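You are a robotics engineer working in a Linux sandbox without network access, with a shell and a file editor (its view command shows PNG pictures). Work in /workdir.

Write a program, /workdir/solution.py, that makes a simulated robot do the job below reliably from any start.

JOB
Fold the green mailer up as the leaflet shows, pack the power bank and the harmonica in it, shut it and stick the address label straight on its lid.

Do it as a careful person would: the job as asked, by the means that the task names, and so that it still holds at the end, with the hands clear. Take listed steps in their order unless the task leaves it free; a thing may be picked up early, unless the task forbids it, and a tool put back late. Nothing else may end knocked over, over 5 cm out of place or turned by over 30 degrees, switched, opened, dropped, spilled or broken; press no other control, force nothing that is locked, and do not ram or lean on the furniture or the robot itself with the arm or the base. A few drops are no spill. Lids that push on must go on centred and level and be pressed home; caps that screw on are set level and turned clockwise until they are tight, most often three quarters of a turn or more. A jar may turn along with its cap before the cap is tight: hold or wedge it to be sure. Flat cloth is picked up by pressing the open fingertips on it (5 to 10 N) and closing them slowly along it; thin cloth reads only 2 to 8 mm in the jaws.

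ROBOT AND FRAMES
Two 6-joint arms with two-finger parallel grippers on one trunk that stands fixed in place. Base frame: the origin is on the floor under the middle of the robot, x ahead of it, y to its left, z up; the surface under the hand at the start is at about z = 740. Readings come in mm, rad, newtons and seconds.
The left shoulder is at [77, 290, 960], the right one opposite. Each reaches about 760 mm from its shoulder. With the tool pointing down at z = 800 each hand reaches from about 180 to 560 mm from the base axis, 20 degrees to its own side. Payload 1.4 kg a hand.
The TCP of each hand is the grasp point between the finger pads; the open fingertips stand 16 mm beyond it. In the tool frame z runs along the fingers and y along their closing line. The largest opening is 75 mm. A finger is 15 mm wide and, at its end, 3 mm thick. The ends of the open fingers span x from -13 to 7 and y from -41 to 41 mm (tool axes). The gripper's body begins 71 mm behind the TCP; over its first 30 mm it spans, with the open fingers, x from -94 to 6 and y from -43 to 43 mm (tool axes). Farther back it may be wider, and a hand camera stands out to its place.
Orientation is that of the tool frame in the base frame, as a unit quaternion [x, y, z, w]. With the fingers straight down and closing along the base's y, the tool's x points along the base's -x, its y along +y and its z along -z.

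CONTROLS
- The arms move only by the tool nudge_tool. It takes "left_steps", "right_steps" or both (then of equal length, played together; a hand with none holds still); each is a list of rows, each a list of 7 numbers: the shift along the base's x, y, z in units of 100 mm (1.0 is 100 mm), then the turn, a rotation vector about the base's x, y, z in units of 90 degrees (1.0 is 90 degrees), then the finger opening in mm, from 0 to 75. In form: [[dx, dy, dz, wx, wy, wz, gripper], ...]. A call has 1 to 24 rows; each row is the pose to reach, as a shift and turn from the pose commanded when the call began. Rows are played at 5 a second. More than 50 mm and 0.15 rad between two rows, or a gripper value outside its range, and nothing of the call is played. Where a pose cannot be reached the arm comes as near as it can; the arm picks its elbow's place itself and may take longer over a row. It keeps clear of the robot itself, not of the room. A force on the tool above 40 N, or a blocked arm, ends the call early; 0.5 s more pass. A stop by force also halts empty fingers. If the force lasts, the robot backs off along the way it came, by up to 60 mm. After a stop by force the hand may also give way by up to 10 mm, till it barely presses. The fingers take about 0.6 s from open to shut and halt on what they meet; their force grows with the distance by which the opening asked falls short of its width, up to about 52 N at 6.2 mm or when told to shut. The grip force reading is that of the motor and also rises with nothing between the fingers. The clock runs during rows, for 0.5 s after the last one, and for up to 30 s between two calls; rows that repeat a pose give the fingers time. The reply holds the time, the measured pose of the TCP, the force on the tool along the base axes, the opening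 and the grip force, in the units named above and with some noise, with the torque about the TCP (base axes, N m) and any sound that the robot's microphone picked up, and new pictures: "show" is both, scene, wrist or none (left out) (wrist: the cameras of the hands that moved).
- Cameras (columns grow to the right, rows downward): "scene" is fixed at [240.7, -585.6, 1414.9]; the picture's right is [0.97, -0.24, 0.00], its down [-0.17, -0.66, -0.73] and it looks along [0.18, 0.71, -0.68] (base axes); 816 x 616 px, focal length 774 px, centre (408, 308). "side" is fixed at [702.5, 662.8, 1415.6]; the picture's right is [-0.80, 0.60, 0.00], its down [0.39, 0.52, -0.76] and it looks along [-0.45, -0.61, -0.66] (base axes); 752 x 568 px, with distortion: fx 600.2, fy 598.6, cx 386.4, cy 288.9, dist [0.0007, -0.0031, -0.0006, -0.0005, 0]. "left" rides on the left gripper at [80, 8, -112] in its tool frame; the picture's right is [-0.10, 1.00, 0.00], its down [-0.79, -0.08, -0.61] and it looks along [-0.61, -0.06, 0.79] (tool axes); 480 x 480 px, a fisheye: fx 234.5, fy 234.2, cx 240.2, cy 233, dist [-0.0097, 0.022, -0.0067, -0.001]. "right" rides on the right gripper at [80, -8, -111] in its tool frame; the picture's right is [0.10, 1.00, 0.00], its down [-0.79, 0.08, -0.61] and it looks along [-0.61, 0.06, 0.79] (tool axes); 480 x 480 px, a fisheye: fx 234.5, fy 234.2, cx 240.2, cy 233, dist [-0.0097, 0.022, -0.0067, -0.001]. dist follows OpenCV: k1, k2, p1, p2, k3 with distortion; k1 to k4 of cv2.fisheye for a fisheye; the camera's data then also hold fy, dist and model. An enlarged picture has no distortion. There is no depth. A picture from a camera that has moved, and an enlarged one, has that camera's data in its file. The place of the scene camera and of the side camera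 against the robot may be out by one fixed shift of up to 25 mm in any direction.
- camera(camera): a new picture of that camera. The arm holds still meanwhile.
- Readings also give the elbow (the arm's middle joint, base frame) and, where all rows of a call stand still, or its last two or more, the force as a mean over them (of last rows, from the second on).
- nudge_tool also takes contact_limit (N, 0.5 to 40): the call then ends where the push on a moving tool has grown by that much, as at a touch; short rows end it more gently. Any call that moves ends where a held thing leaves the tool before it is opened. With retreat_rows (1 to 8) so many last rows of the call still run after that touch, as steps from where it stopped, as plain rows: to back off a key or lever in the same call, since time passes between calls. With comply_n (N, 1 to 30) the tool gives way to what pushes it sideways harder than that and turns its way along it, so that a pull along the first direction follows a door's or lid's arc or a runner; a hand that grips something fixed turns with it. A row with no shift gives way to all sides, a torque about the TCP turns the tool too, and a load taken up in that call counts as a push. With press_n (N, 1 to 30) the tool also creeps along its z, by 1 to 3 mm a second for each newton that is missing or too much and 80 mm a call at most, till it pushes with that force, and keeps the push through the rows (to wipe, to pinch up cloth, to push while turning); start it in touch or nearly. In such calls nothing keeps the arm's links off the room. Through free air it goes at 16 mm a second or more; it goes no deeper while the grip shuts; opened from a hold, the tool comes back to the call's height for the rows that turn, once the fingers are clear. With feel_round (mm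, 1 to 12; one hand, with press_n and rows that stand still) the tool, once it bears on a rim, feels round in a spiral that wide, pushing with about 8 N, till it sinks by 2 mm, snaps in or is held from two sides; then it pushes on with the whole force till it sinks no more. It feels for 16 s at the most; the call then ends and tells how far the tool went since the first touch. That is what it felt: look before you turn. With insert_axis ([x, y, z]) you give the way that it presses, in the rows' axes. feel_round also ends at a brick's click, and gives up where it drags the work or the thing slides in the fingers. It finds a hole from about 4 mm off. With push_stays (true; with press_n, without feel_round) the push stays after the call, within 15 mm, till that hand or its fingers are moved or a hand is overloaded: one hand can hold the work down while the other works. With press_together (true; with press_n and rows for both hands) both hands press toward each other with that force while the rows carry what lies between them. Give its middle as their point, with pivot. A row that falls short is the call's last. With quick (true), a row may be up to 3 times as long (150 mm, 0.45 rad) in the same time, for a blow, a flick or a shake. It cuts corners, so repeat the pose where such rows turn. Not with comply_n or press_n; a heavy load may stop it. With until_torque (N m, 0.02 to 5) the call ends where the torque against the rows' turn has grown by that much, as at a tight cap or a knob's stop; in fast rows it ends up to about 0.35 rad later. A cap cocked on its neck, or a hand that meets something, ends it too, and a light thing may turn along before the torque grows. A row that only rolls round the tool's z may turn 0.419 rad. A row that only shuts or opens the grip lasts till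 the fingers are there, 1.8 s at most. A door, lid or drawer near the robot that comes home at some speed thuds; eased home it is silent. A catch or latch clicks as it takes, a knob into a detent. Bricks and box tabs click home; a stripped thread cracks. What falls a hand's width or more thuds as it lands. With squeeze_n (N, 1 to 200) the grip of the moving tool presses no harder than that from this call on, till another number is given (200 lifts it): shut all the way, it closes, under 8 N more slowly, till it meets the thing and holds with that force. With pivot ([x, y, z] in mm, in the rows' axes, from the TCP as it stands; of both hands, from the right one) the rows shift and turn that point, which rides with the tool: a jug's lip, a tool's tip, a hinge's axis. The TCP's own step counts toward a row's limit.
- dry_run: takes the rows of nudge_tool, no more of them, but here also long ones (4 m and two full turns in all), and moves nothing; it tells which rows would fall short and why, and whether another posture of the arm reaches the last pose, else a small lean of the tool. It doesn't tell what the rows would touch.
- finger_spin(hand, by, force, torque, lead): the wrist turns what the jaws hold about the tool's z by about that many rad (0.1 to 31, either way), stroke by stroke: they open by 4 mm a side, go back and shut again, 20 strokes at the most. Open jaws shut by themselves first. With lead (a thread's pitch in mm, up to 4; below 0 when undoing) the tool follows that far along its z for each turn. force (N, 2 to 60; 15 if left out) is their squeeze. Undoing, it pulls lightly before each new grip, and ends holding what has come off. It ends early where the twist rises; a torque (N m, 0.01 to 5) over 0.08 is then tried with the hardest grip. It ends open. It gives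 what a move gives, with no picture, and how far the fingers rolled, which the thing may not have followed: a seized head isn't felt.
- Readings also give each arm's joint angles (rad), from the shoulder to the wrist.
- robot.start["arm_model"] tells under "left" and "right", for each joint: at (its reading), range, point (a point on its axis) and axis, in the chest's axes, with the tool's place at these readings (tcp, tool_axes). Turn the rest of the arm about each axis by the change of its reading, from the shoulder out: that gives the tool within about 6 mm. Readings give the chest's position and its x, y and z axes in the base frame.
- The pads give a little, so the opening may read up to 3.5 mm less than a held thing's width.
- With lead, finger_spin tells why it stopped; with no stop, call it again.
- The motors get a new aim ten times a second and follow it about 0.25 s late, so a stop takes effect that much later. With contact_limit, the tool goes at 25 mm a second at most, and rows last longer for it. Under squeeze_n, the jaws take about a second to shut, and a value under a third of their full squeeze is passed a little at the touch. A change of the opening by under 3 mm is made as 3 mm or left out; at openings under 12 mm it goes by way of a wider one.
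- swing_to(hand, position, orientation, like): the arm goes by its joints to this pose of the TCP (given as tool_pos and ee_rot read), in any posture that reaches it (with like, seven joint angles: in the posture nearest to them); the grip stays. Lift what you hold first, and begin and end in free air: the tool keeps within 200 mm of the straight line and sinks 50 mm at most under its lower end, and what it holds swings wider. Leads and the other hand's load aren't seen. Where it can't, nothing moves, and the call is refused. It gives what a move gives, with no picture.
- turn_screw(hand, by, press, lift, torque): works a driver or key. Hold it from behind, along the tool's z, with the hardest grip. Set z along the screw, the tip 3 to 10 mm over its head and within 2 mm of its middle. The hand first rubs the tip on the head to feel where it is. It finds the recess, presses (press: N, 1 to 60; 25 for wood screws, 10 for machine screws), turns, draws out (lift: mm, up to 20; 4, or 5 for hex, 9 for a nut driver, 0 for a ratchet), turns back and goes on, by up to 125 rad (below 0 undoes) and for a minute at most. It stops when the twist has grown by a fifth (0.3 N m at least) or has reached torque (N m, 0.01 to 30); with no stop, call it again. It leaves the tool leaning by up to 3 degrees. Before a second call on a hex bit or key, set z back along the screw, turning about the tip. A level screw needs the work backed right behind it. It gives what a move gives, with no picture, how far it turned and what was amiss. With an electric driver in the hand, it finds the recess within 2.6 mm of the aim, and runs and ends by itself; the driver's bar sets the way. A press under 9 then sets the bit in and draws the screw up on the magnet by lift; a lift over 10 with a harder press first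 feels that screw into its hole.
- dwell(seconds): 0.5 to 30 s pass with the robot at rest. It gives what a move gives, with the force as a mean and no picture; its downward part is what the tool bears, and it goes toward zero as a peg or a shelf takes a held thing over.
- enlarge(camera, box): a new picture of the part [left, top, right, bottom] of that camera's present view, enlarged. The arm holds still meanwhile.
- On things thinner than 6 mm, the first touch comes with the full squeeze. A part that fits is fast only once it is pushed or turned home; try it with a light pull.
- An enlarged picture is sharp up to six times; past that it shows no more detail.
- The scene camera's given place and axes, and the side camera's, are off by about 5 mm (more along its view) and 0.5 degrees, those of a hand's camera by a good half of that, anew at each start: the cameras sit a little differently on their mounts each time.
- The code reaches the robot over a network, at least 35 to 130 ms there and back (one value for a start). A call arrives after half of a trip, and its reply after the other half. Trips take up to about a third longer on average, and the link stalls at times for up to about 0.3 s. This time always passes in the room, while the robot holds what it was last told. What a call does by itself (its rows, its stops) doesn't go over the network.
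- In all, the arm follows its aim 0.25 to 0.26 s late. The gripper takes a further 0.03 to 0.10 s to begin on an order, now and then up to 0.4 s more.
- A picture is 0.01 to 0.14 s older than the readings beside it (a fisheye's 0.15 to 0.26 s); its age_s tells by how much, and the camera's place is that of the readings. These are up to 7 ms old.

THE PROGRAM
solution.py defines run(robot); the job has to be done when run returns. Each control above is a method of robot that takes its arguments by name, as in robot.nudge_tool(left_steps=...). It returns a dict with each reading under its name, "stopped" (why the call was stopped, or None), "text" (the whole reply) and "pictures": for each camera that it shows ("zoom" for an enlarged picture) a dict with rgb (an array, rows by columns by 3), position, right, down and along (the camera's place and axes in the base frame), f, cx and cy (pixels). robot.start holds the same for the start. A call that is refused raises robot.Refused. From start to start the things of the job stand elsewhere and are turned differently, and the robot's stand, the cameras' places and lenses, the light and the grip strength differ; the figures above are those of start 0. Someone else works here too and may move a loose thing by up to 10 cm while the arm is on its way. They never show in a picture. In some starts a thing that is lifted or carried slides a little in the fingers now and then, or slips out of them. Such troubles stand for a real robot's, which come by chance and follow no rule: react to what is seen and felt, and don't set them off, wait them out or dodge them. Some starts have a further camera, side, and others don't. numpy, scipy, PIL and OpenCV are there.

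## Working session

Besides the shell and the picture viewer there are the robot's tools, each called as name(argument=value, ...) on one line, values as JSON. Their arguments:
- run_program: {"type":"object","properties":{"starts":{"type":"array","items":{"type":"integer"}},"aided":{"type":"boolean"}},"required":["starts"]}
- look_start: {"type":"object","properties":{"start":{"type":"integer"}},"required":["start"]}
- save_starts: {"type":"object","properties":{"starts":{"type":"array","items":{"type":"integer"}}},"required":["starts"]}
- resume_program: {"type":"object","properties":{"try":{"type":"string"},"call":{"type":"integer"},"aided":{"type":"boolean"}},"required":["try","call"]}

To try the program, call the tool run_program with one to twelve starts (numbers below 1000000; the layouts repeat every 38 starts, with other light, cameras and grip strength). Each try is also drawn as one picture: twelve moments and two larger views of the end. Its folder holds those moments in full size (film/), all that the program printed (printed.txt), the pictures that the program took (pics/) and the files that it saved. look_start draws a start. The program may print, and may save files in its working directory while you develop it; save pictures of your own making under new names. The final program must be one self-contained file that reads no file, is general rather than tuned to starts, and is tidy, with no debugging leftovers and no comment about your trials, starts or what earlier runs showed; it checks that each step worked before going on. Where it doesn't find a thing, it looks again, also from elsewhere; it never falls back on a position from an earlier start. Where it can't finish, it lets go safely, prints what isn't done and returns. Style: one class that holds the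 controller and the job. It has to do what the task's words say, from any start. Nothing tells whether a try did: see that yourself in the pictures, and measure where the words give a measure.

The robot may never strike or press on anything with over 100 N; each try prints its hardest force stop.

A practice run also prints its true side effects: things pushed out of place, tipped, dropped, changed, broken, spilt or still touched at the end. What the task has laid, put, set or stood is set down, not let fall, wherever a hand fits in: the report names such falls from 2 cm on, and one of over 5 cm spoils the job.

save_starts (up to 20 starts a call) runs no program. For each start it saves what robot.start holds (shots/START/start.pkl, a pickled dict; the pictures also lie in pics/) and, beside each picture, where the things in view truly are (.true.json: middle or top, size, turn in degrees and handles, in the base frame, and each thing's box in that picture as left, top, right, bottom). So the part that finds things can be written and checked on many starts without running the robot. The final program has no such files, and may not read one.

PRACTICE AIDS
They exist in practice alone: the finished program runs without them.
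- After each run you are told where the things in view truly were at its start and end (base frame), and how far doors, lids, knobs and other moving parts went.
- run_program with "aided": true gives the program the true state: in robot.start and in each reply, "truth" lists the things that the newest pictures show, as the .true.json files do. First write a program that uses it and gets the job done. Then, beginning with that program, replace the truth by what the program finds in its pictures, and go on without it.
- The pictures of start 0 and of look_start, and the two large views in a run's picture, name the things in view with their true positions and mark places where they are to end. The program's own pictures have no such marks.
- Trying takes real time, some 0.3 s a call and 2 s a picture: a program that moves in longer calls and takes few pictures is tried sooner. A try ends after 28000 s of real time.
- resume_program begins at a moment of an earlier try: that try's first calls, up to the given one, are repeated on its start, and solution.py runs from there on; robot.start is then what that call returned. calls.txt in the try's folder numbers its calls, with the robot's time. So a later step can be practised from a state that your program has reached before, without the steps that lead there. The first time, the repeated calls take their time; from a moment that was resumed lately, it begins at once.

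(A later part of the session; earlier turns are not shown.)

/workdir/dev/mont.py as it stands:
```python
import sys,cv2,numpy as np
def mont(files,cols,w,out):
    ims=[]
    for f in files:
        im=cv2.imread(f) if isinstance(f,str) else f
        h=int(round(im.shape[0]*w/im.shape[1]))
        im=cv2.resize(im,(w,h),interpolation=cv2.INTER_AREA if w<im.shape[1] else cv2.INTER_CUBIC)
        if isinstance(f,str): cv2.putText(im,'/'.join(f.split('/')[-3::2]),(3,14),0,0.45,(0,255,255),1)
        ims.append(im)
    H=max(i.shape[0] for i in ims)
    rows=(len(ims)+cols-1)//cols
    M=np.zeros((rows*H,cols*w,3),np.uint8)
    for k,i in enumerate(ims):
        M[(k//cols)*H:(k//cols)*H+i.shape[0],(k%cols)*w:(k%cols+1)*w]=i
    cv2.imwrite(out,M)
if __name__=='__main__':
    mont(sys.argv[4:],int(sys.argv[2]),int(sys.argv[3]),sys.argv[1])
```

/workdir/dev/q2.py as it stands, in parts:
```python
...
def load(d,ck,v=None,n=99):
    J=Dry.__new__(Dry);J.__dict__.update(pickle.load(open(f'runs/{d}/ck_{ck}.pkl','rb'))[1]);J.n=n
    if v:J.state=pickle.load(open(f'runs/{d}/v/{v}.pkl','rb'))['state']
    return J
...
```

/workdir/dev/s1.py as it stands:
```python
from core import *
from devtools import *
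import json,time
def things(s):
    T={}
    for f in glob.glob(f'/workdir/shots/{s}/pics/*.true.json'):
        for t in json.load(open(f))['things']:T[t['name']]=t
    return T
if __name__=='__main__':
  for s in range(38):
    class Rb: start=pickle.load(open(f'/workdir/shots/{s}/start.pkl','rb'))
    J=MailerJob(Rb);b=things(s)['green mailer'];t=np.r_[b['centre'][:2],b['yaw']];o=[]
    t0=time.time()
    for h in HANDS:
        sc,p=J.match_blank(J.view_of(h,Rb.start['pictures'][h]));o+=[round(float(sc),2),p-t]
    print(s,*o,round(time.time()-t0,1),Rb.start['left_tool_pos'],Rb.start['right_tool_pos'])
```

View /workdir/view/a.png

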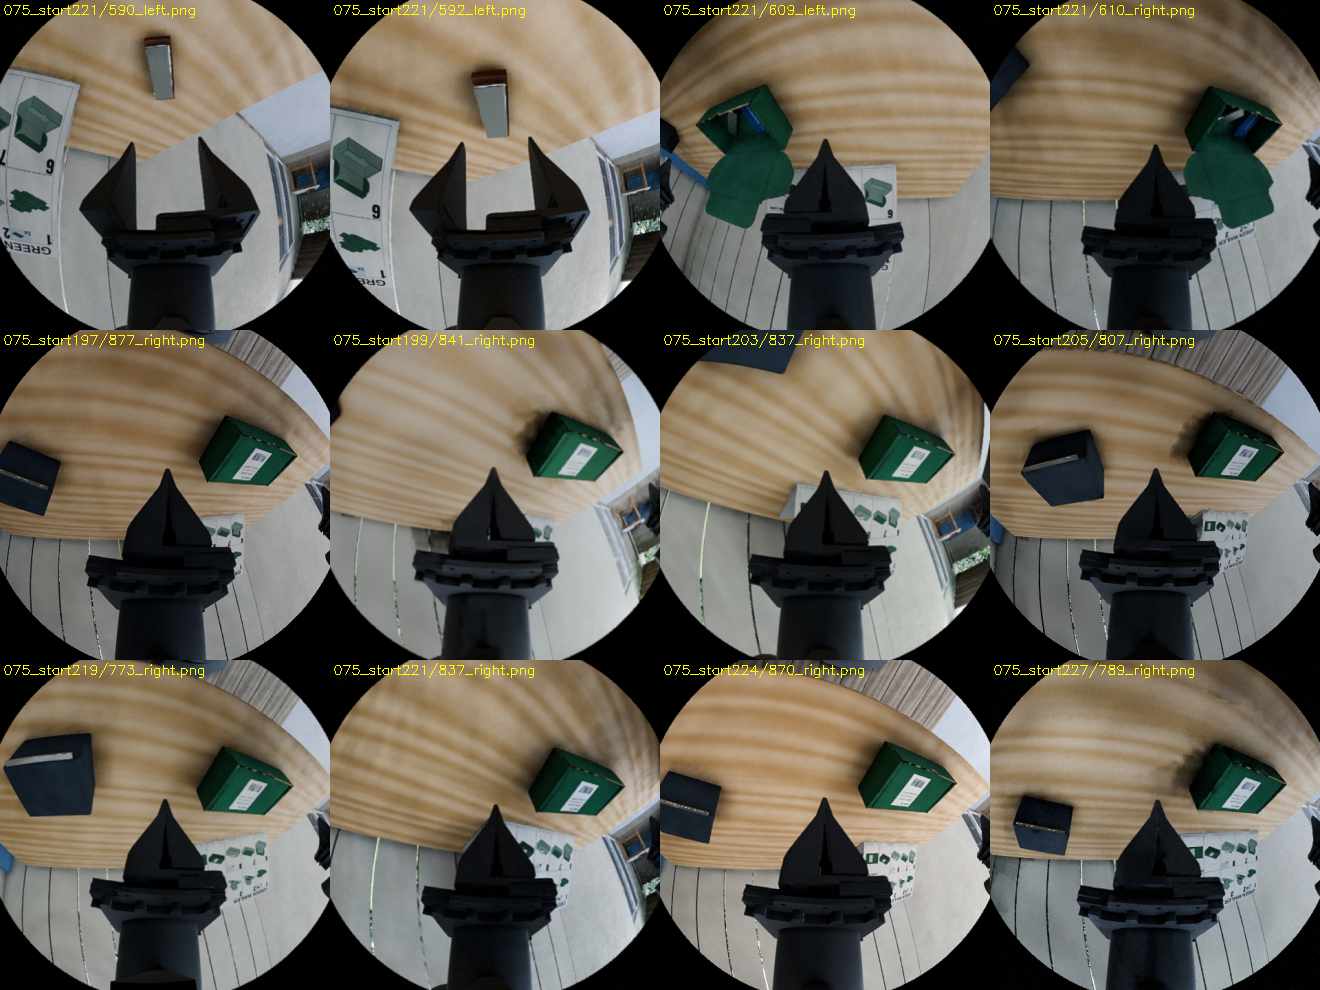

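```bash
cd /workdir; ls shots | tr '\n' ' '; ls -d runs/*start{18,56,94,132,170} 2>/dev/null; cat dev/p4.py; cat dev/m2.py; sed -n 425,545p dev/job.py
```

```text
0 1 10 1000 1001 1002 1003 1004 1005 1006 1007 1008 1009 1010 1011 1012 1013 1014 1015 1016 1017 1018 1019 11 12 13 14 15 16 17 18 19 2 20 21 22 23 24 25 26 27 28 29 3 30 31 32 33 34 35 36 37 4 5 6 7 8 9 runs/062_start18
runs/067_start132
from c1 import *
J,V=surveyed('067_start132');J.trace=lambda *a:print(a[0],*[np.round(x,2) if not isinstance(x,str) else x for x in a[2:]])
J.search=lambda n:J.places.__setitem__(n,np.array([65.,-614,-128]))
J.chart(V);J.obstacles['feeder']=(placed(J.places['label'])@frame([0,29,30]),np.array([68,78,53.0]))
J.plan();before=[400,0,0]
for st,h,x in(('walls','right',400),('back','left',345),('back','right',345),('side','left',395),('side','right',395),('lid','right',390)):
    p,c,_=J.site(st,h,x,before);before=p if st=='walls' else before;print(st,h,p,round(c,1))
im=np.zeros((*GRID.shape[:2],3),np.uint8);im[J.table>0]=(90,130,170);im[J.behind>0]//=2;im[J.needed>0]+=np.uint8([60,0,0])
def d(o,c):cv2.polylines(im,[((o-GRID[0,0])[:,::-1]/CELL).astype(np.int32)],True,c,1)
for o in BLANK:d(laid(o,J.state[BOX_AT]),(0,255,0));d(laid(o,J.sites['back']),(0,255,255))
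for k in J.places:d(J.footprint(k),(255,255,255))
d(rectangle(-60,160,-500,500),(0,0,255))
cv2.imwrite('/workdir/view/a.png',cv2.resize(im[::-1,::-1],None,fx=2.5,fy=2.5,interpolation=0))
# whole flow in the mock, on a real survey
from s2 import *
import sys,inspect,mock
class M(Job):
    play=mock.Mock.play;folded=mock.Mock.folded;at=mock.Mock.at;tip=mock.Mock.tip
    def settle(s,*a):pass
    def see(s):[s.ready(h) for h in HANDS if h!=s.holder[0]]
    def lift(s,*a):Job.lift(s,*a);return a[5]
    def take(s,*a):Job.take(s,*a);return True
    def holds(s,*a):return True
    def look(s,h):return 0
    def find_blank(s,v):return True
    def absorb(s,*a):return 99
    def sight(s,*a):return 0
    def follow(s,h):pass
    def tuck_is_in(s):return True
    def evidence(s,*a):return np.ones(GRID.shape[:2])
    def trace(s,t,h,*a):
        s.clicks=2
        if t in('STEP','TROUBLE'):print(t,*a) if t!='STEP' else 0;pass
s=int(sys.argv[1]);J=load(f'/workdir/runs/062_start{s}/ck_survey.pkl');V=J.views;J.__dict__.update({k:v for k,v in dict(most=dict.fromkeys(NAMES,0.0),load=dict.fromkeys(HANDS,0.0),rise=0.0,places={},holder=(None,None),carried={},boxed=False,home=None,seen=J.state.copy(),latched=dict.fromkeys(HANDS,0),labelled=False).items()});J.obstacles={};J.views=[v for v in V if v["fitted"]];J.chart(V)
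J.__class__=M;J.reply={"left_opening":3,"right_opening":3,"left_grip_force":0,"right_grip_force":0,"t":0};J.seen={};J.poses={};J.survey=lambda:0
class R:
    def dwell(s,**k):return {'left_opening':.3,'right_opening':.3}
J.robot=R();J.run()
            needed = self.needed | drawn([outline for panel in BLANK for outline in laid(panel, path)])
            for name in ITEMS:
                self.put_aside(name, needed)
            miss = self.state[BOX_AT] - goal
            if np.linalg.norm(miss[:2]) < slack and abs(wrapped(miss[2])) < 0.3 * slack:
                self.state[58] = goal[2] + wrapped(miss[2])
                return
            path = path[abs(path[:, 2] - path[0, 2]) < 68]
            while (found := self.touch_points(path, points))[1] > 2.5 and len(path) > 6:
                path = path[:int(0.8 * len(path))]
            self.trace("stroke", None, path[-1], *found[0].values(), found[1])
            self.slide(path, found[0])
            for hand in HANDS:
                self.move(hand, frame(UP * 60) @ self.goal[hand], self.upright(hand, [*self.goal[hand][:2, 3], TABLE + 170]), rest=2)
            if not any([self.find_blank(self.look(hand)) for hand in HANDS]):
                raise Unfinished("the flat mailer is lost from sight")
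            self.trace("blank", None, self.state[BOX_AT])
            for hand in HANDS:
                self.park(hand)
        raise Unfinished("the flat mailer does not slide into place")

    # ---- carrying the things to pack

    def grasp(self, place, lean, height=TABLE):
        """The pose that takes a thing across its width, with the wrist leaning along it."""
        return hold_at((*place[:2], height + 3), place[2]) @ frame(axes=turn(np.array([0, -lean, 0]) * DEG))

    def best_grasp(self, name, leans, place=None):
        """The easiest way to take a thing: the ease, the hand, the half turn and the lean."""
        place = self.places[name] if place is None else place
        hand = "left" if place[1] > self.state[57] else "right"
        return max((min(self.ease_of(hand, frame(UP * z) @ self.grasp(place + [0, 0, flip], lean), 72) for z in (0, 90)) - abs(lean) / 10,
                    hand, flip, lean) for flip in (0, 180) for lean in leans)

    def draw_in(self, name, leans):
        """Pulls a thing closer with the open fingers if it is too far out to be taken, and tells whether it was."""
        place = self.places[name]
        ease, hand, _, _ = self.best_grasp(name, leans)
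        out = place[:2] - self.model[hand]["point"][0, :2]
        if ease > 0 or np.linalg.norm(out) < 470:
            return False
        heading = place[2] + 90 * np.sign(out @ laid(np.array([0, -1.0]), [0, 0, place[2]]))
        way = np.r_[np.cos(heading * DEG), np.sin(heading * DEG), 0]
        length = next((length for length in range(30, 150, 15) if self.best_grasp(name, leans, place + length * way)[0] > 8), 150)
        pose, reach = self.grasp([*place[:2], heading], 35, TABLE + 4), THINGS[name][1] + 18
        behind = frame(-(reach + 16) * way) @ pose
        self.trace("draw in", None, name, length)
        self.move(hand, frame(UP * 80 + 60 * way) @ behind, frame(UP * 35) @ behind, opening=50)
        self.move(hand, behind, step=10)
        self.settle(hand, 2)
        self.move(hand, frame((length - reach) * way) @ pose, step=6, push=1.5 * way)
        self.move(hand, frame((length - reach - 15) * way) @ pose, frame((length - reach - 15) * way + UP * 110) @ pose, step=12, rest=2)
        self.places[name] = place + length * way
        if self.sight(hand, name) is None:
            self.search(name)
        return True

    def holds(self, hand, name):
        return abs(self.reply[f"{hand}_opening"] - WIDTH[name] + 1) < 4.5

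    def fetch(self, name, leans):
        """Takes a thing off the table. Returns the hand that holds it and that hand's lean."""
        for _ in range(8):
            if self.draw_in(name, leans):
                continue
            _, hand, flip, lean = self.best_grasp(name, leans)
            heading, opening = self.places[name][2] + flip, min(WIDTH[name] + 32, 75)
            for height, tolerance in ((110, 25), (45, 7)):
                pose = self.grasp([*self.places[name][:2], heading + wrapped(2 * (self.places[name][2] - heading)) / 2], lean)
                self.move(hand, frame(UP * height) @ pose, opening=opening, step=height / 4, rest=2)
                self.settle(hand, height / 20)
                off = self.sight(hand, name)
                if off is None or off > tolerance:
                    break
            else:
                pose = self.grasp([*self.places[name][:2], heading + wrapped(2 * (self.places[name][2] - heading)) / 2], lean, TABLE + min(self.rise, 0))
                self.move(hand, frame(UP * 8) @ pose, step=12)
                self.settle(hand, 2)
                self.move(hand, pose, step=2.5, push=-UP)
                self.play({hand: [(pose, width, -UP) for width in (WIDTH[name] + 8, WIDTH[name], 0, 0, 0)]}, False)
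                self.carried[hand] = name, pose
                self.move(hand, frame(UP * 15) @ pose, step=8, push=2 * UP)
                self.trace("gripped", hand, self.reply[f"{hand}_opening"])
                if self.holds(hand, name):
                    return hand, lean
                self.move(hand, frame(UP * 3) @ pose, step=8, free=False)
                self.move(hand, self.goal[hand], opening=opening, rest=2, free=False)
                del self.carried[hand]
            self.move(hand, frame(UP * 110) @ pose, rest=2)
            if off is None and self.sight(hand, name) is None:
                self.search(name)
        raise Unfinished(f"the {name} cannot be taken")

    def lay(self, hand, name, pose):
        """Sets down the thing in the hand, and tells whether it was still there."""
        self.move(hand, frame(UP * 10) @ pose, step=12, free=False, rest=0)
        self.move(hand, pose, step=3, push=-3 * UP)
        held = self.holds(hand, name)
        self.trace("laid", hand, self.reply[f"{hand}_opening"])
        if held and self.tip(hand)[2, 3] > pose[2, 3] + (24 if self.boxed else 14):
            raise Unfinished(f"the {name} bears on something")
        self.carried.pop(hand, None)
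        self.move(hand, pose, opening=WIDTH[name] + 12, rest=2, free=False)
        return held

    def put_aside(self, name, needed):
        """Moves a thing to a free place if it lies on the cells that are needed, or too awkwardly to be packed."""
        lean, gap = PACKING[name][3], distance_from(needed)
        for _ in range(3):
            place = self.places[name]
            if gap[drawn([self.footprint(name)]) > 0].min() > 10 and self.best_grasp(name, [lean])[0] > -lean / 10:
                return
            others = distance_from(drawn([self.footprint(other, 60 * (other == "label")) for other in self.places if other != name]))
            side = 1 if place[1] > self.state[57] else -1
            cost = (shortfall(gap, 78, 5) + shortfall(self.table, 60, 8) + shortfall(others, 75, 8) + shortfall(distance_from(self.behind), 95, 10)
                    + shortfall(GRID[..., 0], 330, 50) + shortfall(-np.linalg.norm(GRID - [80, 290 * side], axis=2), -460, 30)
                    + np.linalg.norm(GRID - place[:2], axis=2) / 200)[::4, ::4]
            spots = [np.r_[GRID[::4, ::4].reshape(-1, 2)[k], yaw] for k in cost.argsort(None)[:40:3] for yaw in (45, 90, 135)]
            hand, lean_now = self.fetch(name, (0, -25, 25, 38))
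            spot, flip = next(((spot, flip) for spot in spots for flip in (0, 180)
                               if all(self.ease_of(hand, self.grasp(spot + [0, 0, flip], angle), 72) > 3 for angle in (lean, lean_now))),
```

```bash
cd /workdir/dev; export OMP_NUM_THREADS=1 OPENBLAS_NUM_THREADS=1; sed -n 545,560p job.py; python p4.py; cp ../view/a.png ../view/b.png; ls ../shots/18/pics ../runs/067_start132/film; python mont.py ../view/a.png 2 640 ../view/b.png ../runs/067_start132/film/00_0s.png ../shots/18/pics/000_scene.png ../shots/1006/pics/000_scene.png; cat c1.py; sed -n '/^    # ---- the label/,$p' job.py | head -5; grep -n '^    def \|^    # ----' job.py | sed -n '30,200p' | awk -F'def ' '{printf "%s%s; ", $1, $2}' | tr -s ' ' | cut -c1-3500
```

```text
                               if all(self.ease_of(hand, self.grasp(spot + [0, 0, flip], angle), 72) > 3 for angle in (lean, lean_now))),
                              (spots[1], 0))
            pose = self.grasp(spot + [0, 0, flip], lean_now)
            self.trace("aside", None, name, spot)
            self.move(hand, frame(UP * 30) @ self.goal[hand], frame(UP * 45) @ pose, step=20, free=False)
            held = self.lay(hand, name, pose)
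            self.places[name] = spot
            self.move(hand, frame(UP * 110) @ pose, step=15, rest=2)
            if self.sight(hand, name) is None or not held:
                self.search(name)
            self.park(hand)

    # ---- the steps

    def start_back(self, hand):
        """Bends a back ear up a little, slides a finger under it, and raises the back wall."""
leaflet 0.81 [ 556.0 -288.0 -128.0]
label 0.2 [ 264.0 -848.0  140.0]
power bank 0.88 [444.0  80.0  78.0]
harmonica 0.88 [304.0  40.0  48.0]
plan left [400.0  30.0 -99.0] [415.0 -10.0 -90.0] [415.0 -10.0 -90.0] [405.0 -30.0 -90.0] [400.0 -40.0 -90.0]
walls right [400.0  30.0 -99.0] 2.0
back left [415.0 -10.0 -90.0] 2.0
back right [ 405.0  110.0 -102.0] 22.2
side left [415.0 -10.0 -90.0] 0.2
side right [415.0 -10.0 -90.0] 0.2
lid right [410.0 -20.0 -90.0] 0.3
../runs/067_start132/film:
00_0s.png
01_17s.png
02_33s.png
03_55s.png
04_76s.png
05_94s.png
06_120s.png
07_143s.png
08_174s.png
09_206s.png
10_243s.png
11_285s.png

../shots/18/pics:
000_left.json
000_left.png
000_left.true.json
000_right.json
000_right.png
000_right.true.json
000_scene.json
000_scene.png
000_scene.true.json
000_side.json
000_side.png
000_side.true.json
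"""offline survey: rebuilds the estimate from the saved survey looks and charts"""
import sys,glob,os,time
from job import *
from devtools import *
from s1 import things
def surveyed(run):
    run='/workdir/runs/'+run;ck=sorted(glob.glob(run+'/ck_*.pkl'))[0]
    class Rb: start=None;Refused=Exception
    J=restore(Job,Rb,ck);ns=sorted(int(f[:-4]) for f in os.listdir(run+'/v'))
    D=[pickle.load(open(f'{run}/v/{n}.pkl','rb')) for n in ns[:9]]
    J.state=D[-1]['state'].copy() if 'state' in D[-1] else J.state
    V=[]
    for d in D[:8]:
        h=d['hand'];J.joints[h]=d['joints'];J.way[h]=d['way'];J.grip[h]=d['grip']
        if 'other' in d:J.joints[OTHER[h]],J.grip[OTHER[h]]=d['other']
        else:J.joints[OTHER[h]]=J.motors_for(OTHER[h],J.above(OTHER[h],290,340,950,180),J.joints[OTHER[h]])[0]
        J.read_tool=lambda h:J.chain(h,d['joints'])[0]
        V.append(J.view_of(h,dict(d['lens'],rgb=d['rgb'])))
    J.state=D[7]['state'].copy();J.views=[V[0],V[1],V[4],V[5]];J.places={};J.obstacles={}
    return J,V
RUNS=[os.path.basename(r) for r in sorted(glob.glob('/workdir/runs/06[3-9]_*')+glob.glob('/workdir/runs/0[7-9]?_*')) if os.path.exists(r+'/v/21.pkl')]
def test(run):
    J,V=surveyed(run);s=int(run.split('start')[1])%38;sc={};J.trace=lambda t,h,v,*a:sc.__setitem__(t,round(float(v),2));J.search=lambda n:J.places.__setitem__(n,np.array([400,-400,0.]))
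    J.chart(V);T=things(s);T['label']=T.get('address label',dict(centre=[65,-614],yaw=-162));o=''
    for n,p in J.places.items():
        t=np.r_[T[n]['centre'][:2],T[n]['yaw']];e=np.r_[(p-t)[:2],(p[2]-t[2]+90)%180-90 if n!='label' else wrapped(p[2]-t[2])]
        o+=f' {n[:3]} {sc[n]:.2f}'+(f' BAD{e}' if abs(e).max()>15 else '')
    A=(J.table>0).sum()*16e-6;ys=GRID[J.table>0];return J,V,f"{run} x{ys[:,0].min():.0f} y{ys[:,1].min():.0f}..{ys[:,1].max():.0f} leaf {sc['leaflet']:.2f}{o}"
if __name__=='__main__':
    from multiprocessing import Pool
    def f(r):return test(r)[2]
    with Pool(2) as p:
        for l in p.imap(f,sys.argv[1:] or RUNS):print(l)
311: # ---- making room; 313: ease_of(self, hand, pose, opening):; 321: site(self, stage, hand, x, before):; 337: plan(self):; 350: route(self, goal):; 379: touch_points(self, path, points):; 392: slide(self, path, points, height=CARD, force=7.0, outward=0.0):; 417: bring(self):; 446: # ---- carrying the things to pack; 448: grasp(self, place, lean, height=TABLE):; 452: best_grasp(self, name, leans, place=None):; 459: draw_in(self, name, leans):; 482: holds(self, hand, name):; 485: fetch(self, name, leans):; 518: lay(self, hand, name, pose):; 530: put_aside(self, name, needed):; 557: # ---- the steps; 559: start_back(self, hand):; 590: sweep_back(self, hand, angle, wait=0):; 600: start_front(self, hand, place):; 634: crease_front(self, hand):; 652: crease_ear(self, hand, wall):; 663: riding(self, name, pose, nominal, actual):; 667: front_grip(self, hand, angle=90.0):; 671: take(self, hand, pose, opening=36, thickest=8):; 681: drop(self, hand):; 687: take_front(self, hand):; 694: set_down(self, hand, force=14):; 699: raise_back(self, hand):; 713: straighten_wing(self, hand):; 728: side_row(self, hand, total, back=0.0):;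 742: carry(self, place, height):; 750: start_side(self, hand):; 770: rolled(self, hand):; 774: roll_side(self, hand):; 793: latch(self, hand):; 819: seat(self, hand):; 831: follow(self, hand):; 838: pack(self, name):; 862: packed(self, name):; 865: fold_tuck(self, hand):; 886: fold_wing(self, hand):; 913: tuck_row(self, hand, lid, tuck, out, off=3.0):; 919: crease_lid(self, hand):; 935: tuck_is_in(self):; 945: shut(self, hand):; 1000: label_pinch(self, label, slope, flip, y=-27.0, z=0.0):; 1005: label_grip(self, hand):; 1018: turn_for_label(self, hand, flip):; 1040: take_label(self, hand, slope, flip):; 1073: stick_label(self, hand):; 1085: lay_label(self, hand, slope, flip):; 1111: # ---- the job; 1113: see(self):; 1132: steady(self, hand=None, how=None):; 1152: bring_home(self, hand):; 1162: put_back(self, hand):; 1170: back_off(self):; 1178: attempt(self, what, done, action, *arguments, holder=(None, None)):; 1198: beyond(self, name, angle):; 1201: fold_walls(self):; 1213: fold_ears(self, hand):; 1218: fold_sides(self):; 1232: pack_things(self):; 1236: close_lid(self):; 1245: label_lid(self):; 1248: find_room(self):; 1263: run(self):; 
```

View /workdir/view/a.png

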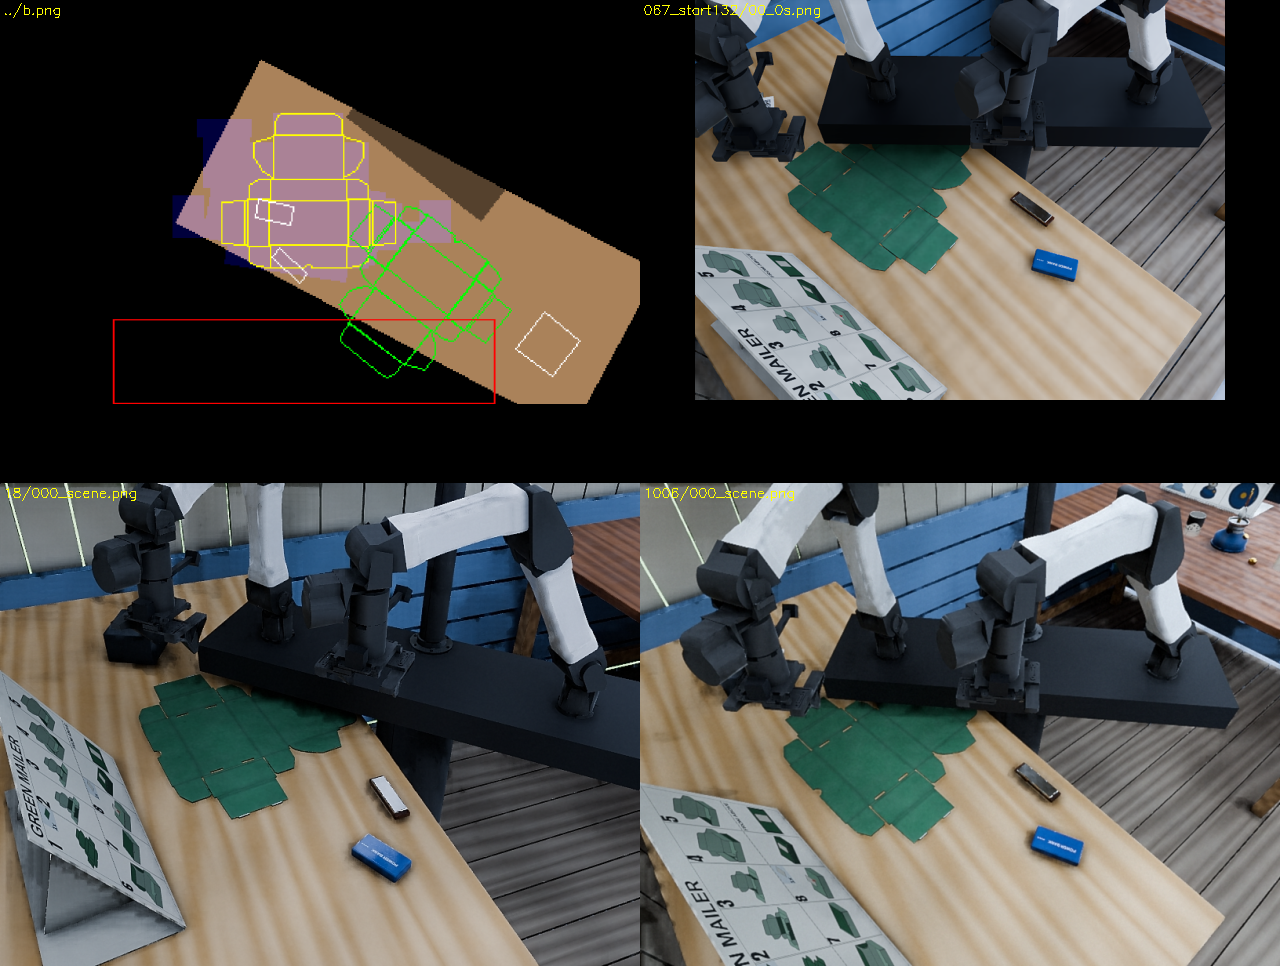

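```bash
cd /workdir/dev; sed -n 838,864p job.py; sed -n 998,1300p job.py | grep -v 'self.trace('
```

```text
    def pack(self, name):
        """Lays a thing in the mailer."""
        x, y, heading, lean = PACKING[name]
        self.put_aside(name, drawn([laid(rectangle(-130, 130, -90, 110), self.state[BOX_AT])]))
        hand, _ = self.fetch(name, [lean])
        pose = self.grasp([*laid(np.array([x, y]), self.state[BOX_AT]), self.state[58] - 90 - SIDE[hand] * (heading + 90)], lean, TABLE + CARD + 1)

        def beside(out, front, up):
            return frame(self.toward(hand, [out - SIDE[hand] * x if out else 0, -front, up])) @ pose

        self.move(hand, frame(UP * 30) @ self.goal[hand], beside(200, 25, 80), step=20, free=False)
        if self.holds(hand, name):
            self.move(hand, beside(130, 25, 80), beside(0, 20, 75), beside(0, 0, 68), step=20, free=False)
        if self.holds(hand, name):
            self.settle(hand, 2)
            if self.lay(hand, name, pose):
                self.places[name] = np.r_[pose[:2, 3], np.arctan2(pose[1, 0], pose[0, 0]) / DEG]
            self.move(hand, beside(0, 10, 75), step=12, rest=0)
        self.move(hand, beside(150, 30, 100))
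        self.ready(hand)
        self.carried.pop(hand, None)
        if not self.packed(name):
            self.search(name)

    def packed(self, name):
        return inside(laid(rectangle(-90, 90, -55, 55), self.state[BOX_AT]), self.places[name][:2])


    def label_pinch(self, label, slope, flip, y=-27.0, z=0.0):
        """The pose of fingers that come down on a label's near end at a slope, one above it and one below."""
        level = np.array([[1, 0, 0], [0, 0, 1], [0, -1, 0.0]]) @ turn(np.pi * flip * UP)
        return label @ frame([0, y, z], turn([-slope * DEG, 0, 0]) @ level)

    def label_grip(self, hand):
        """The easiest way to take the label: the fingers' slope, and which of them is on top."""
        label, feeder = placed(self.places["label"], THINGS["label"][3]), self.obstacles.pop("feeder")

        def ease(slope, flip):
            pinch = self.label_pinch(label, slope, flip)
            poses = frame(UP * 25) @ pinch @ frame([0, 0, -60]), pinch, frame(label[:3, :3] @ [0, 29, 62]) @ pinch
            return min(12, *(self.ease_of(hand, pose, 38) for pose in poses)) - abs(slope - 50) / 3 - 7 * flip

        best = max(((slope, flip) for slope in (38, 44, 50, 56, 62, 70) for flip in (0, 1)), key=lambda grip: ease(*grip))
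        self.obstacles["feeder"] = feeder
        return best

    def turn_for_label(self, hand, flip):
        """Slides the shut mailer, if need be, to where the hand can lay the label on it."""
        def ease(place):
            lid = placed(place, TABLE + 58.6) @ frame([20, 0, 0])
            return min(self.ease_of(hand, self.label_pinch(lid, 50, flip, y, z), 12) for y, z in ((0, 90), (-24, 16)))

        room = distance_from(self.behind | drawn([self.footprint("label")]))
        for _ in range(3):
            here = self.state[BOX_AT].copy()
            if ease(here) > 3:
                return
            places = sorted((here + [x, y, yaw] for x in (0, 30) for y in (-80, -40, 0, 40) for yaw in range(-20, 41, 5)),
                            key=lambda place: np.linalg.norm((place - here) * [1, 1, 3]))
            goal = next((place for place in places if on_map(room, laid(rectangle(-105, 105, -60, 60), place)).min() > 90
                         and ease(place) > 11), None)
            if goal is None:
                return
            self.slide(np.linspace(here, goal, 16), {key: np.array([SIDE[key] * 80.0, 5]) for key in HANDS}, 58.6, 11, 16)
            for key in HANDS:
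                self.move(key, frame(UP * 40) @ self.goal[key])
            self.see()

    def take_label(self, hand, slope, flip):
        """Pinches the label's free end and peels the label off its feeder."""
        def label():
            return placed(self.places["label"], THINGS["label"][3])

        over = self.upright(hand, apply(label(), [0, 15, 95]))
        self.move(hand, frame(UP * 20) @ over, over, opening=60, rest=2)
        if self.sight(hand, "label") is None:
            self.search("label")
        self.move(hand, frame(UP * 25) @ self.label_pinch(label(), slope, flip, z=1) @ frame([0, 0, -60]), opening=38, rest=2)
        self.sight(hand, "label")
        feeder = self.obstacles.pop("feeder")
        try:
            pinch = self.label_pinch(label(), slope, flip, z=1)
            self.move(hand, pinch @ frame([0, 0, -30]), step=12)
            self.settle(hand)
            self.move(hand, pinch @ frame([0, 0, 1]), step=8)
            self.settle(hand)
            self.play({hand: [(pinch @ frame([0, 0, z]), opening, None)
                              for z, opening in ((1, 30), (1, 24), (0, 16), (-2, 8), (-3, 0), (-3, 0), (-3, 0))]}, False)
            openings = [self.call("dwell", seconds=0.5)[f"{hand}_opening"] for _ in range(5)]
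            if np.mean(openings) < 0.1:
                self.move(hand, self.goal[hand], opening=38, rest=2, free=False)
                self.move(hand, pinch @ frame([0, 0, -60]), step=10)
                raise Unfinished("the label is not between the fingers")
            self.move(hand, frame(label()[:3, :3] @ [0, 29, 62]) @ pinch @ frame([0, 0, -3]), step=4, free=False)
            self.move(hand, frame(UP * 35) @ self.goal[hand], free=False)
        finally:
            self.obstacles["feeder"] = feeder

    def stick_label(self, hand):
        slope, flip = self.label_grip(hand)
        self.turn_for_label(hand, flip)
        self.take_label(hand, slope, flip)
        self.lay_label(hand, 50, flip)
        self.move(hand, self.at(hand, (30, -20, 150), -80, 10, -10), opening=75, rest=3)
        spots = laid(np.dstack(np.meshgrid(np.arange(2, 39, 4), np.arange(-32, 33, 4))), self.state[BOX_AT])
        cover = on_map(self.evidence([self.look(hand)], "white", TABLE + 58.6), spots).mean()
        self.labelled = cover > -0.3

    def lay_label(self, hand, slope, flip):
        """Sets the label's far end on the lid, lays it down toward the fingers and lets the other hand press it on."""
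        other, place = OTHER[hand], self.box() @ frame([20, 0, 58.6])

        def pose(middle, far, over=0.0):
            angles = np.array([slope, middle, far]) * DEG
            return self.label_pinch(place, slope, flip, 42 - np.cos(angles) @ [16, 28, 28], over + np.sin(angles) @ [16, 28, 28])

        self.move(hand, pose(slope + 4, slope + 5, 40), pose(slope + 4, slope + 5, 8), step=15, free=False)
        self.settle(hand)
        self.move(hand, pose(slope + 4, slope + 5), pose(0.7 * slope, 0.5 * slope), pose(0.4 * slope, 0), pose(8, 0), step=3, free=False)
        self.hold(other, (-20, 26), (0, 32, 10), 7, over=40, height=58.6)
        self.move(hand, self.goal[hand], opening=12, rest=2, free=False)
        self.move(hand, frame(self.toward(hand, [0, -35, 6])) @ self.goal[hand], self.goal[hand] @ frame([0, 0, -80]), step=4, free=False)
        self.move(hand, frame(self.toward(hand, [170, 0, 30])) @ self.goal[hand])
        self.ease(other, frame(UP * 15) @ self.tip(other))
        for x, y in ((0, 0), (0, -28), (-18, -30), (18, -30), (18, 0), (18, 30), (-18, 30), (-18, 0)):
            self.press(other, self.at(other, (-20 + x, y, 58.6), 0, 32, 0), 7)
            self.ease(other, frame(UP * 12) @ self.tip(other))
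        self.let_go(other, 50)

    # ---- the job

    def see(self):
        """Looks at the mailer with each free hand, and again from elsewhere if it is not as expected."""
        hands, expected, views = [hand for hand in HANDS if hand != self.holder[0]], self.state.copy(), []
        vantage = self.ready
        for _ in range(3):
            for hand in hands:
                vantage(hand)
            views, self.state = views[-len(hands):] + [self.look(hand) for hand in hands], expected.copy()
            if self.fit_mailer(views, self.seen, len(hands) < 2) < 0.5:
                vantage, self.state = self.ready if vantage == self.park else self.park, expected.copy()
            elif vantage == self.ready and len(views) == len(hands) and abs(self.state - expected).max() > 18:
                vantage = functools.partial(self.ready, vantage=NEARER)
            else:
                self.seen = self.state.copy()
                for hand in hands if vantage != self.ready else ():
                    self.ready(hand)
                return
        raise Unfinished("the mailer is lost from sight")

    def steady(self, hand=None, how=None):
        """Has a hand pin the mailer down or hold its front wall, or neither."""
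        before = self.holder
        if (hand, how) == before and not (how == "front" and self.reply[f"{hand}_opening"] < 1):
            return
        self.holder = None, None
        if before[1] == "front":
            self.drop(before[0])
        elif before[0]:
            self.let_go(before[0], 85)
        if before[0]:
            self.see()
        if how == "front":
            self.take_front(hand)
        elif hand:
            self.hold(hand, *PINS[how], 24 if how == "flap" else 20, over=80)
        self.holder = hand, how
        if hand:
            self.see()

    def bring_home(self, hand):
        """Carries the mailer by its front wall to where the present stage is done, if it is too far from there."""
        if self.home is not None and np.linalg.norm((self.home - self.state[BOX_AT]) * [1, 1, 4]) > 32:
            self.steady(hand, "front")
            self.carry(self.home, 8)
            self.set_down(hand)
            self.follow(hand)
            self.see()

    def put_back(self, hand):
        """Returns the thing in the hand, if any, to where it was taken."""
        if hand in self.carried:
            name, pose = self.carried.pop(hand)
            rise = self.goal[hand][2, 3] - pose[2, 3] + 40 * self.boxed
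            self.move(hand, frame(UP * 40 * self.boxed) @ self.goal[hand], frame(UP * rise) @ pose, step=15, free=False)
            self.lay(hand, name, pose)

    def back_off(self):
        """Lets go and takes both hands away."""
        self.holder = None, None
        for hand in HANDS:
            for action in (self.put_back, self.drop, lambda hand: self.move(hand, frame(UP * 40) @ self.goal[hand]), self.park):
                with contextlib.suppress(Unfinished):
                    action(hand)

    def attempt(self, what, done, action, *arguments, holder=(None, None)):
        """Does a step, and does it again if a look shows that it didn't work."""
        for again in range(3):
            if done():
                break
            if again:
                print(f"Trying again to {what}.")
            try:
                self.bring_home(holder[0] or "left")
                self.steady(*holder)
                action(*arguments)
            except Unfinished as trouble:
                print(f"Backing off: {trouble}.")
                self.back_off()
            self.see()
        if not done():
            raise Unfinished(f"could not {what}")

    def beyond(self, name, angle):
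        return lambda: self.fold(name) > angle

    def fold_walls(self):
        hand = self.first
        self.see()
        self.attempt("lift the back wall", self.beyond("back", 8), self.start_back, hand, holder=(OTHER[hand], "middle"))
        self.attempt("raise the back wall", self.beyond("back", 30), self.sweep_back, hand, 97, holder=(OTHER[hand], "middle"))
        self.attempt("raise the front wall", self.beyond("front", 35), self.start_front, "right", self.sites["walls"])
        self.home = self.sites["walls"]
        self.attempt("crease the front wall", self.beyond("front", 76), self.crease_front, "right", holder=("left", "base"))
        self.attempt("crease the back wall", self.beyond("back", 70), self.sweep_back, "right", 162, 5, holder=("left", "flap"))
        for hand in HANDS[::-1]:
            self.fold_ears(hand)

    def fold_ears(self, hand):
        for wall in ("back", "front"):
            self.attempt(f"turn the {hand} {wall} ear in", self.beyond(f"{hand} {wall} ear", 70), self.crease_ear, hand, wall,
                         holder=(OTHER[hand], "front"))

    def fold_sides(self):
        for hand in HANDS:
            holder = OTHER[hand], "front"
            self.steady(*holder)
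            self.fold_ears(hand)
            self.attempt(f"flatten the {hand} wing", lambda: self.fold(f"{hand} wing") < 6, self.straighten_wing, hand, holder=holder)
            self.attempt(f"raise the {hand} side", self.beyond(f"{hand} outer", 14), self.start_side, hand, holder=holder)
            self.attempt("set the back wall upright", self.beyond("back", 80), self.raise_back, hand, holder=holder)
            self.attempt(f"latch the {hand} side", lambda: self.rolled(hand) and self.latched[hand] > 1, self.roll_side, hand, holder=holder)
        self.home = self.sites["lid"]
        self.bring_home("left")
        self.steady()
        self.boxed = True

    def pack_things(self):
        for name in ITEMS:
            self.attempt(f"pack the {name}", lambda: self.packed(name), self.pack, name)

    def close_lid(self):
        for hand in HANDS:
            self.attempt(f"fold the {hand} wing", self.beyond(f"{hand} wing", 76), self.fold_wing, hand, holder=(OTHER[hand], "front"))
        self.attempt("fold the tuck flap", self.beyond("tuck", 48), self.fold_tuck, "right", holder=("left", "front"))
        self.bring_home("left")
        self.home = None
        self.attempt("crease the lid", self.beyond("lid", 20), self.crease_lid, "right")
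        self.attempt("shut the lid", self.beyond("lid", 85), self.shut, "right")

    def label_lid(self):
        self.attempt("stick the label on", lambda: self.labelled, self.stick_label, "right")

    def find_room(self):
        for tries_left in (2, 1, 0):
            try:
                self.survey()
                self.plan()
                self.bring()
                self.calibrate()
                return self.bring()
            except Unfinished as trouble:
                if not tries_left:
                    raise
                print(f"Looking over the table again: {trouble}.")
                self.back_off()

    def run(self):
        stages = [("placing the flat mailer", self.find_room), ("folding its front and back", self.fold_walls),
                  ("folding its sides", self.fold_sides), ("packing", self.pack_things), ("shutting the lid", self.close_lid),
                  ("labelling", self.label_lid)]
        for k, (_, stage) in enumerate(stages):
            try:
                stage()
            except (Unfinished, ValueError) as trouble:
                self.back_off()
                print(f"Stopped: {trouble}. Not done: {', '.join(name for name, _ in stages[k:])}.")
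                return
        print("The mailer is folded, packed, shut and labelled.")
```

```bash
cd /workdir/dev; sed -n '/^    def motors_for/,/^    def view_of/p' core.py | grep -v 'self.trace('; grep -n 'GRID\b' core.py | head -5
```

```text
    def motors_for(self, hand, tip, seed):
        """The joint readings at which the fingertips truly have this pose, and by how much they miss it."""
        errors = self.joint_errors(hand, seed, 0, self.state)
        limits = self.model[hand]["range"] + errors[:, None] + [0.05, -0.05]
        target = inverse(self.foot(hand, self.state)) @ tip
        q, miss = self.solve(hand, target, seed + errors, limits)
        if miss > 5:
            afresh = self.solve(hand, target, np.r_[q[0], 0.3, 1.9, 0, 1.57, 0], limits)
            q, miss = min((q, miss), afresh, key=lambda found: found[1])
        return q - self.joint_errors(hand, q - errors, 0, self.state), miss

    def arm_balls(self, hand, q, opening):
        """Balls that cover the hand and the forearm at these joint readings."""
        tool, points, _ = self.chain(hand, q + self.joint_errors(hand, q, 0, self.state))
        foot, balls = self.foot(hand, self.state), hand_balls(round(opening)).copy()
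        balls[:, :3] = apply(foot @ tool @ frame(TIP), balls[:, :3])
        links = [points[4] + s * (points[3] - points[4]) for s in (0, 0.5)]
        links += [points[3] + s * (points[2] - points[3]) for s in np.linspace(0, 1, 7)]
        return np.vstack([balls, np.c_[apply(foot, links), np.full(len(links), 45.0)]])

    def blocks(self, hand):
        """What a hand has to keep clear of, each with its margin: the robot's own platform and the things seen."""
        return [(self.foot(hand, self.state) @ frame([-40, 0, 700]), np.array([214, 900, 206.0])), *self.obstacles.values()]

    def leaned_clear(self, hand, pose, opening):
        """The pose, leaned about the fingertips as far as it takes to clear the blocks."""
        shape = hand_balls(round(opening))
        shape, blocks = shape[shape[:, 2] < -40], self.blocks(hand)
        for _ in range(16):
            balls = np.c_[apply(pose, shape[:, :3]), shape[:, 3]]
            gaps, away = min((block_gaps(block, balls) for block in blocks), key=lambda result: result[0].min())
            k = gaps.argmin()
            if gaps[k] > -0.5:
                return pose
            lever = np.cross(balls[k, :3] - pose[:3, 3], away[k])
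            pose = frame(pose[:3, 3], turn(unit(lever) * min(-gaps[k] / np.linalg.norm(lever), 1.5 * DEG)) @ pose[:3, :3])
        if gaps[k] < -6:
            raise Unfinished(f"the {hand} hand has no room at {np.round(pose[:3, 3])}")
        return pose

    def call(self, control, **arguments):
        try:
            return self.note(getattr(self.robot, control)(**arguments))
        except self.robot.Refused as refusal:
            raise Unfinished(f"the robot refused a move ({refusal})") from None

    def note(self, reply):
        if "left_tool_pos" in reply:
            self.reply = reply
            heard = [line for line in reply.get("text", "").split("\n") if line.startswith("heard")]
            self.clicks += sum(line.count("click") for line in heard)
            for hand in HANDS:
                self.joints[hand] = np.array(reply[f"{hand}_joint angles"])[JOINTS]
        return reply

    def learn_lag(self, hand):
        """Updates how far each joint rests behind its aim, from a move through free air."""
        for j in np.nonzero(abs(self.way[hand]) > 0.99)[0]:
            row = np.array([1, self.way[hand][j]])
            spread = self.lag_spread[hand][j] + np.diag([0.08, 0.04]) ** 2 * FRICTION[j] ** 2
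            gain = spread @ row / (row @ spread @ row + (0.15 * FRICTION[j]) ** 2)
            surprise = self.aim[hand][j] - self.joints[hand][j] - row @ self.lag[hand][j]
            self.lag[hand][j] += gain * np.clip(surprise, -FRICTION[j], FRICTION[j])
            self.lag_spread[hand][j] = spread - np.outer(gain, row @ spread)

    def aims(self, hand, track):
        """The motors' aims and ways along a track of (fingertip pose, opening, push), with friction made up for."""
        q, way, result = self.joints[hand], self.way[hand], []
        limits = self.model[hand]["range"]
        for pose, opening, push in track:
            new, miss = self.motors_for(hand, self.leaned_clear(hand, pose, opening), q)
            if miss > 10:
                raise Unfinished(f"the {hand} hand cannot reach {np.round(pose[:3, 3])}")
            way = np.clip(way + (new - q) / (0.1 * DEG), -1, 1)
            q = new
            aim = q + self.lag[hand][:, 0] + (self.lag[hand][:, 1] + self.state[ARM_AT[hand]][6:12] * DEG) * way
            if push is not None:
                tool, points, axes = self.chain(hand, q)
                levers = np.cross(axes, apply(tool, TIP) - points)
                give = levers @ push / STIFFNESS
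                aim = aim + give / max(np.linalg.norm(give @ np.cross(axes, tool[:3, 3] - points)) / 104, 1)
            result.append((np.clip(aim, limits[:, 0] + 0.01, limits[:, 1] - 0.01), way, opening))
        return result

    def play(self, tracks, free=True, rest=1, **options):
        """Plays tracks of equal length for one or both hands."""
        hands = list(tracks)
        planned = {hand: self.aims(hand, tracks[hand]) for hand in hands}
        rows = self.spaced([dict(zip(hands, row)) for row in zip(*planned.values())])
        rows += rows[-1:] * rest
        for first in range(0, len(rows), 24):
            if not self.send(rows[first:first + 24], options):
                return False
        for hand in hands:
            self.goal[hand] = tracks[hand][-1][0]
            if free:
                self.learn_lag(hand)
        return True

    def spaced(self, rows, longest=42):
        """The rows, with more put in wherever a step would be too long."""
        result, last = [], dict(self.aim)
        for row in rows:
            parts = 1
            for hand in row:
                a, b = self.chain(hand, last[hand])[0], self.chain(hand, row[hand][0])[0]
                parts = max(parts, np.linalg.norm(b[:3, 3] - a[:3, 3]) / longest, angle_between(a, b) / 0.13)
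            for share in np.linspace(0, 1, int(np.ceil(parts)) + 1)[1:]:
                result.append({hand: (last[hand] + share * (row[hand][0] - last[hand]), *row[hand][1:]) for hand in row})
            last = {hand: row[hand][0] for hand in row}
        return result

    def send(self, rows, options):
        steps = {}
        for hand in rows[0]:
            start, steps[f"{hand}_steps"] = self.command[hand], []
            for row in rows:
                pose = self.chain(hand, row[hand][0])[0]
                step = np.r_[(pose[:3, 3] - start[:3, 3]) / 100, turn_of(pose[:3, :3] @ start[:3, :3].T) / (np.pi / 2)]
                steps[f"{hand}_steps"].append([*map(float, step), float(row[hand][2])])
        reply = self.call("nudge_tool", **steps, **options)
        for hand in rows[0]:
            self.aim[hand], self.way[hand], self.grip[hand] = rows[-1][hand]
            self.command[hand] = self.chain(hand, self.aim[hand])[0]
        short = [hand for hand in HANDS if reply["stopped"] or f"{hand} hand out of reach" in reply["text"]]
        meant = {hand: (self.aim[hand], self.way[hand], self.grip[hand]) for hand in HANDS}
        for hand in short:
            self.command[hand], self.aim[hand] = self.read_tool(hand), self.joints[hand]
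        if "left the tool" in (reply["stopped"] or ""):
            done = min(int(re.search(r"row (\d+)", reply["stopped"])[1]), len(rows) - 1)
            rest = self.spaced([{**meant, **row} for row in rows[done:]], 12)
            return all(self.send(rest[first:first + 24], options) for first in range(0, len(rest), 24))
        for hand in short:
            self.goal[hand] = self.tip(hand)
        if reply["stopped"]:
            raise Unfinished("a hand met something")
        return not short

    def track(self, hand, poses, step, opening=None, push=None):
        """Even steps from the hand's last goal through the given poses. In a wide turn the joints lead the hand."""
        opening = self.grip[hand] if opening is None else opening
        result, last = [], self.goal[hand]
        for pose in poses:
            stops = [pose]
            if angle_between(last, pose) > 60 * DEG:
                first, _ = self.motors_for(hand, last, self.joints[hand])
                way = self.motors_for(hand, pose, first)[0] - first
                stops[:0] = [frame(blend(last, pose, s)[:3, 3], self.chain(hand, first + s * way)[0][:3, :3]) for s in (0.25, 0.5, 0.75)]
            for stop in stops:
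                count = max(np.linalg.norm(stop[:3, 3] - last[:3, 3]) / step, angle_between(last, stop) / min(0.12, step / 100), 1)
                result += [(blend(last, stop, s), opening, push) for s in np.linspace(0, 1, int(np.ceil(count)) + 1)[1:]]
                last = stop
        return result

    def move(self, hand, *poses, step=25.0, opening=None, push=None, free=True, rest=1, **options):
        return self.play({hand: self.track(hand, poses, step, opening, push)}, free and push is None, rest, **options)

    def settle(self, hand, within=1.0):
        """Corrects what is left of the way to the goal."""
        for _ in range(3):
            if np.linalg.norm(self.tip(hand)[:3, 3] - self.goal[hand][:3, 3]) < within:
                break
            self.move(hand, self.goal[hand])

    def swing(self, hand, tip):
        """Goes to a pose in free air by the joints, which also makes the commanded pose known."""
        q, _ = self.motors_for(hand, tip, self.joints[hand])
        pose = self.chain(hand, q)[0]
        before = self.joints[hand]
        self.call("swing_to", hand=hand, position=pose[:3, 3].tolist(), like=np.insert(q, 2, 0).tolist(),
                  orientation=Rotation.from_matrix(pose[:3, :3]).as_quat().tolist())
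        self.command[hand], self.aim[hand], self.goal[hand] = pose, q, tip
        self.way[hand] = np.clip((self.joints[hand] - before) / (0.1 * DEG), -1, 1)

    # ---- pictures

    def view_of(self, hand, picture):
23:GRID = np.dstack(np.meshgrid(np.arange(-60, 1000, CELL), np.arange(-880, 800, CELL), indexing="ij"))
191:    return map_coordinates(cells, np.moveaxis((points - GRID[0, 0]) / CELL, -1, 0), order=1, mode="nearest")
199:def drawn(outlines, origin=GRID[0, 0], shape=GRID.shape[:2]):
224:            best = score.max(), np.r_[GRID[np.unravel_index(score.argmax(), score.shape)], yaw]
233:        cells, spans = sample(evidence, (points - GRID[0, 0])[..., ::-1] / CELL), [(middle - 20, middle + 20)] * 2
```

```bash
cd /workdir/dev; export OMP_NUM_THREADS=1 OPENBLAS_NUM_THREADS=1; cat > p5.py <<'E'
import json,cv2,numpy as np,pickle
from mont import mont
ims=[]
for s,c in ((1006,'scene'),(18,'scene'),(18,'side'),(1006,'side')):
    try:d=pickle.load(open(f'/workdir/shots/{s}/start.pkl','rb'))['pictures'][c]
    except KeyError:continue
    im=np.ascontiguousarray(d['rgb'][:,:,::-1]);im=np.uint8(255*(im/255.)**.6)
    def pr(P):
        v=np.array(P,float)-d['position'];l=np.c_[v@d['right'],v@d['down'],v@d['along']];return np.c_[d['cx']+d['f']*l[:,0]/l[:,2],d['cy']+d['f']*l[:,1]/l[:,2]]
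    for z in(850,900):
        cv2.polylines(im,[pr([(160,-420,z),(160,420,z),(-20,420,z),(-20,-420,z)]).astype(np.int32)],True,(0,0,255),1)
    p=pr([(65,-614,815)])[0];cv2.circle(im,tuple(int(x) for x in p),4,(0,255,0),1)
    ims.append(im)
mont(ims,2,816,'/workdir/view/a.png')
st=pickle.load(open('/workdir/shots/18/start.pkl','rb'));print(st['arm_model']['right'])
E
python p5.py | cut -c1-1200
```

```text
{'at': [-0.25063, 0.07261, 0.0, 1.85616, 1.2048, 1.59052, -0.2714], 'range': [[-2.58309, 3.01942], [-1.53589, 2.05949], [0.0, 0.0], [0.03491, 3.05433], [-1.53589, 1.53589], [0.03491, 3.10669], [-2.05949, 2.05949]], 'point': [[60.0, -300.0, -40.9], [79.4, -304.9, 0.0], [79.4, -304.9, 0.0], [97.9, -309.7, 263.3], [340.6, -371.8, 233.7], [379.4, -381.8, 160.0], [341.3, -372.7, 124.4]], 'axis': [[0.0, 0.0, 1.0], [0.248, 0.9688, 0.0], [0.0, 0.0, 0.0], [0.248, 0.9688, 0.0], [0.248, 0.9688, 0.0], [-0.9687, 0.248, -0.008], [0.0029, -0.0211, -0.9998]], 'slides': [False, False, False, False, False, False, False], 'tcp': [297.7, -376.4, -6.7], 'tool_axes': [[-0.9998, -0.0208, -0.0025], [-0.0207, 0.9996, -0.0212], [0.0029, -0.0211, -0.9998]]}
```

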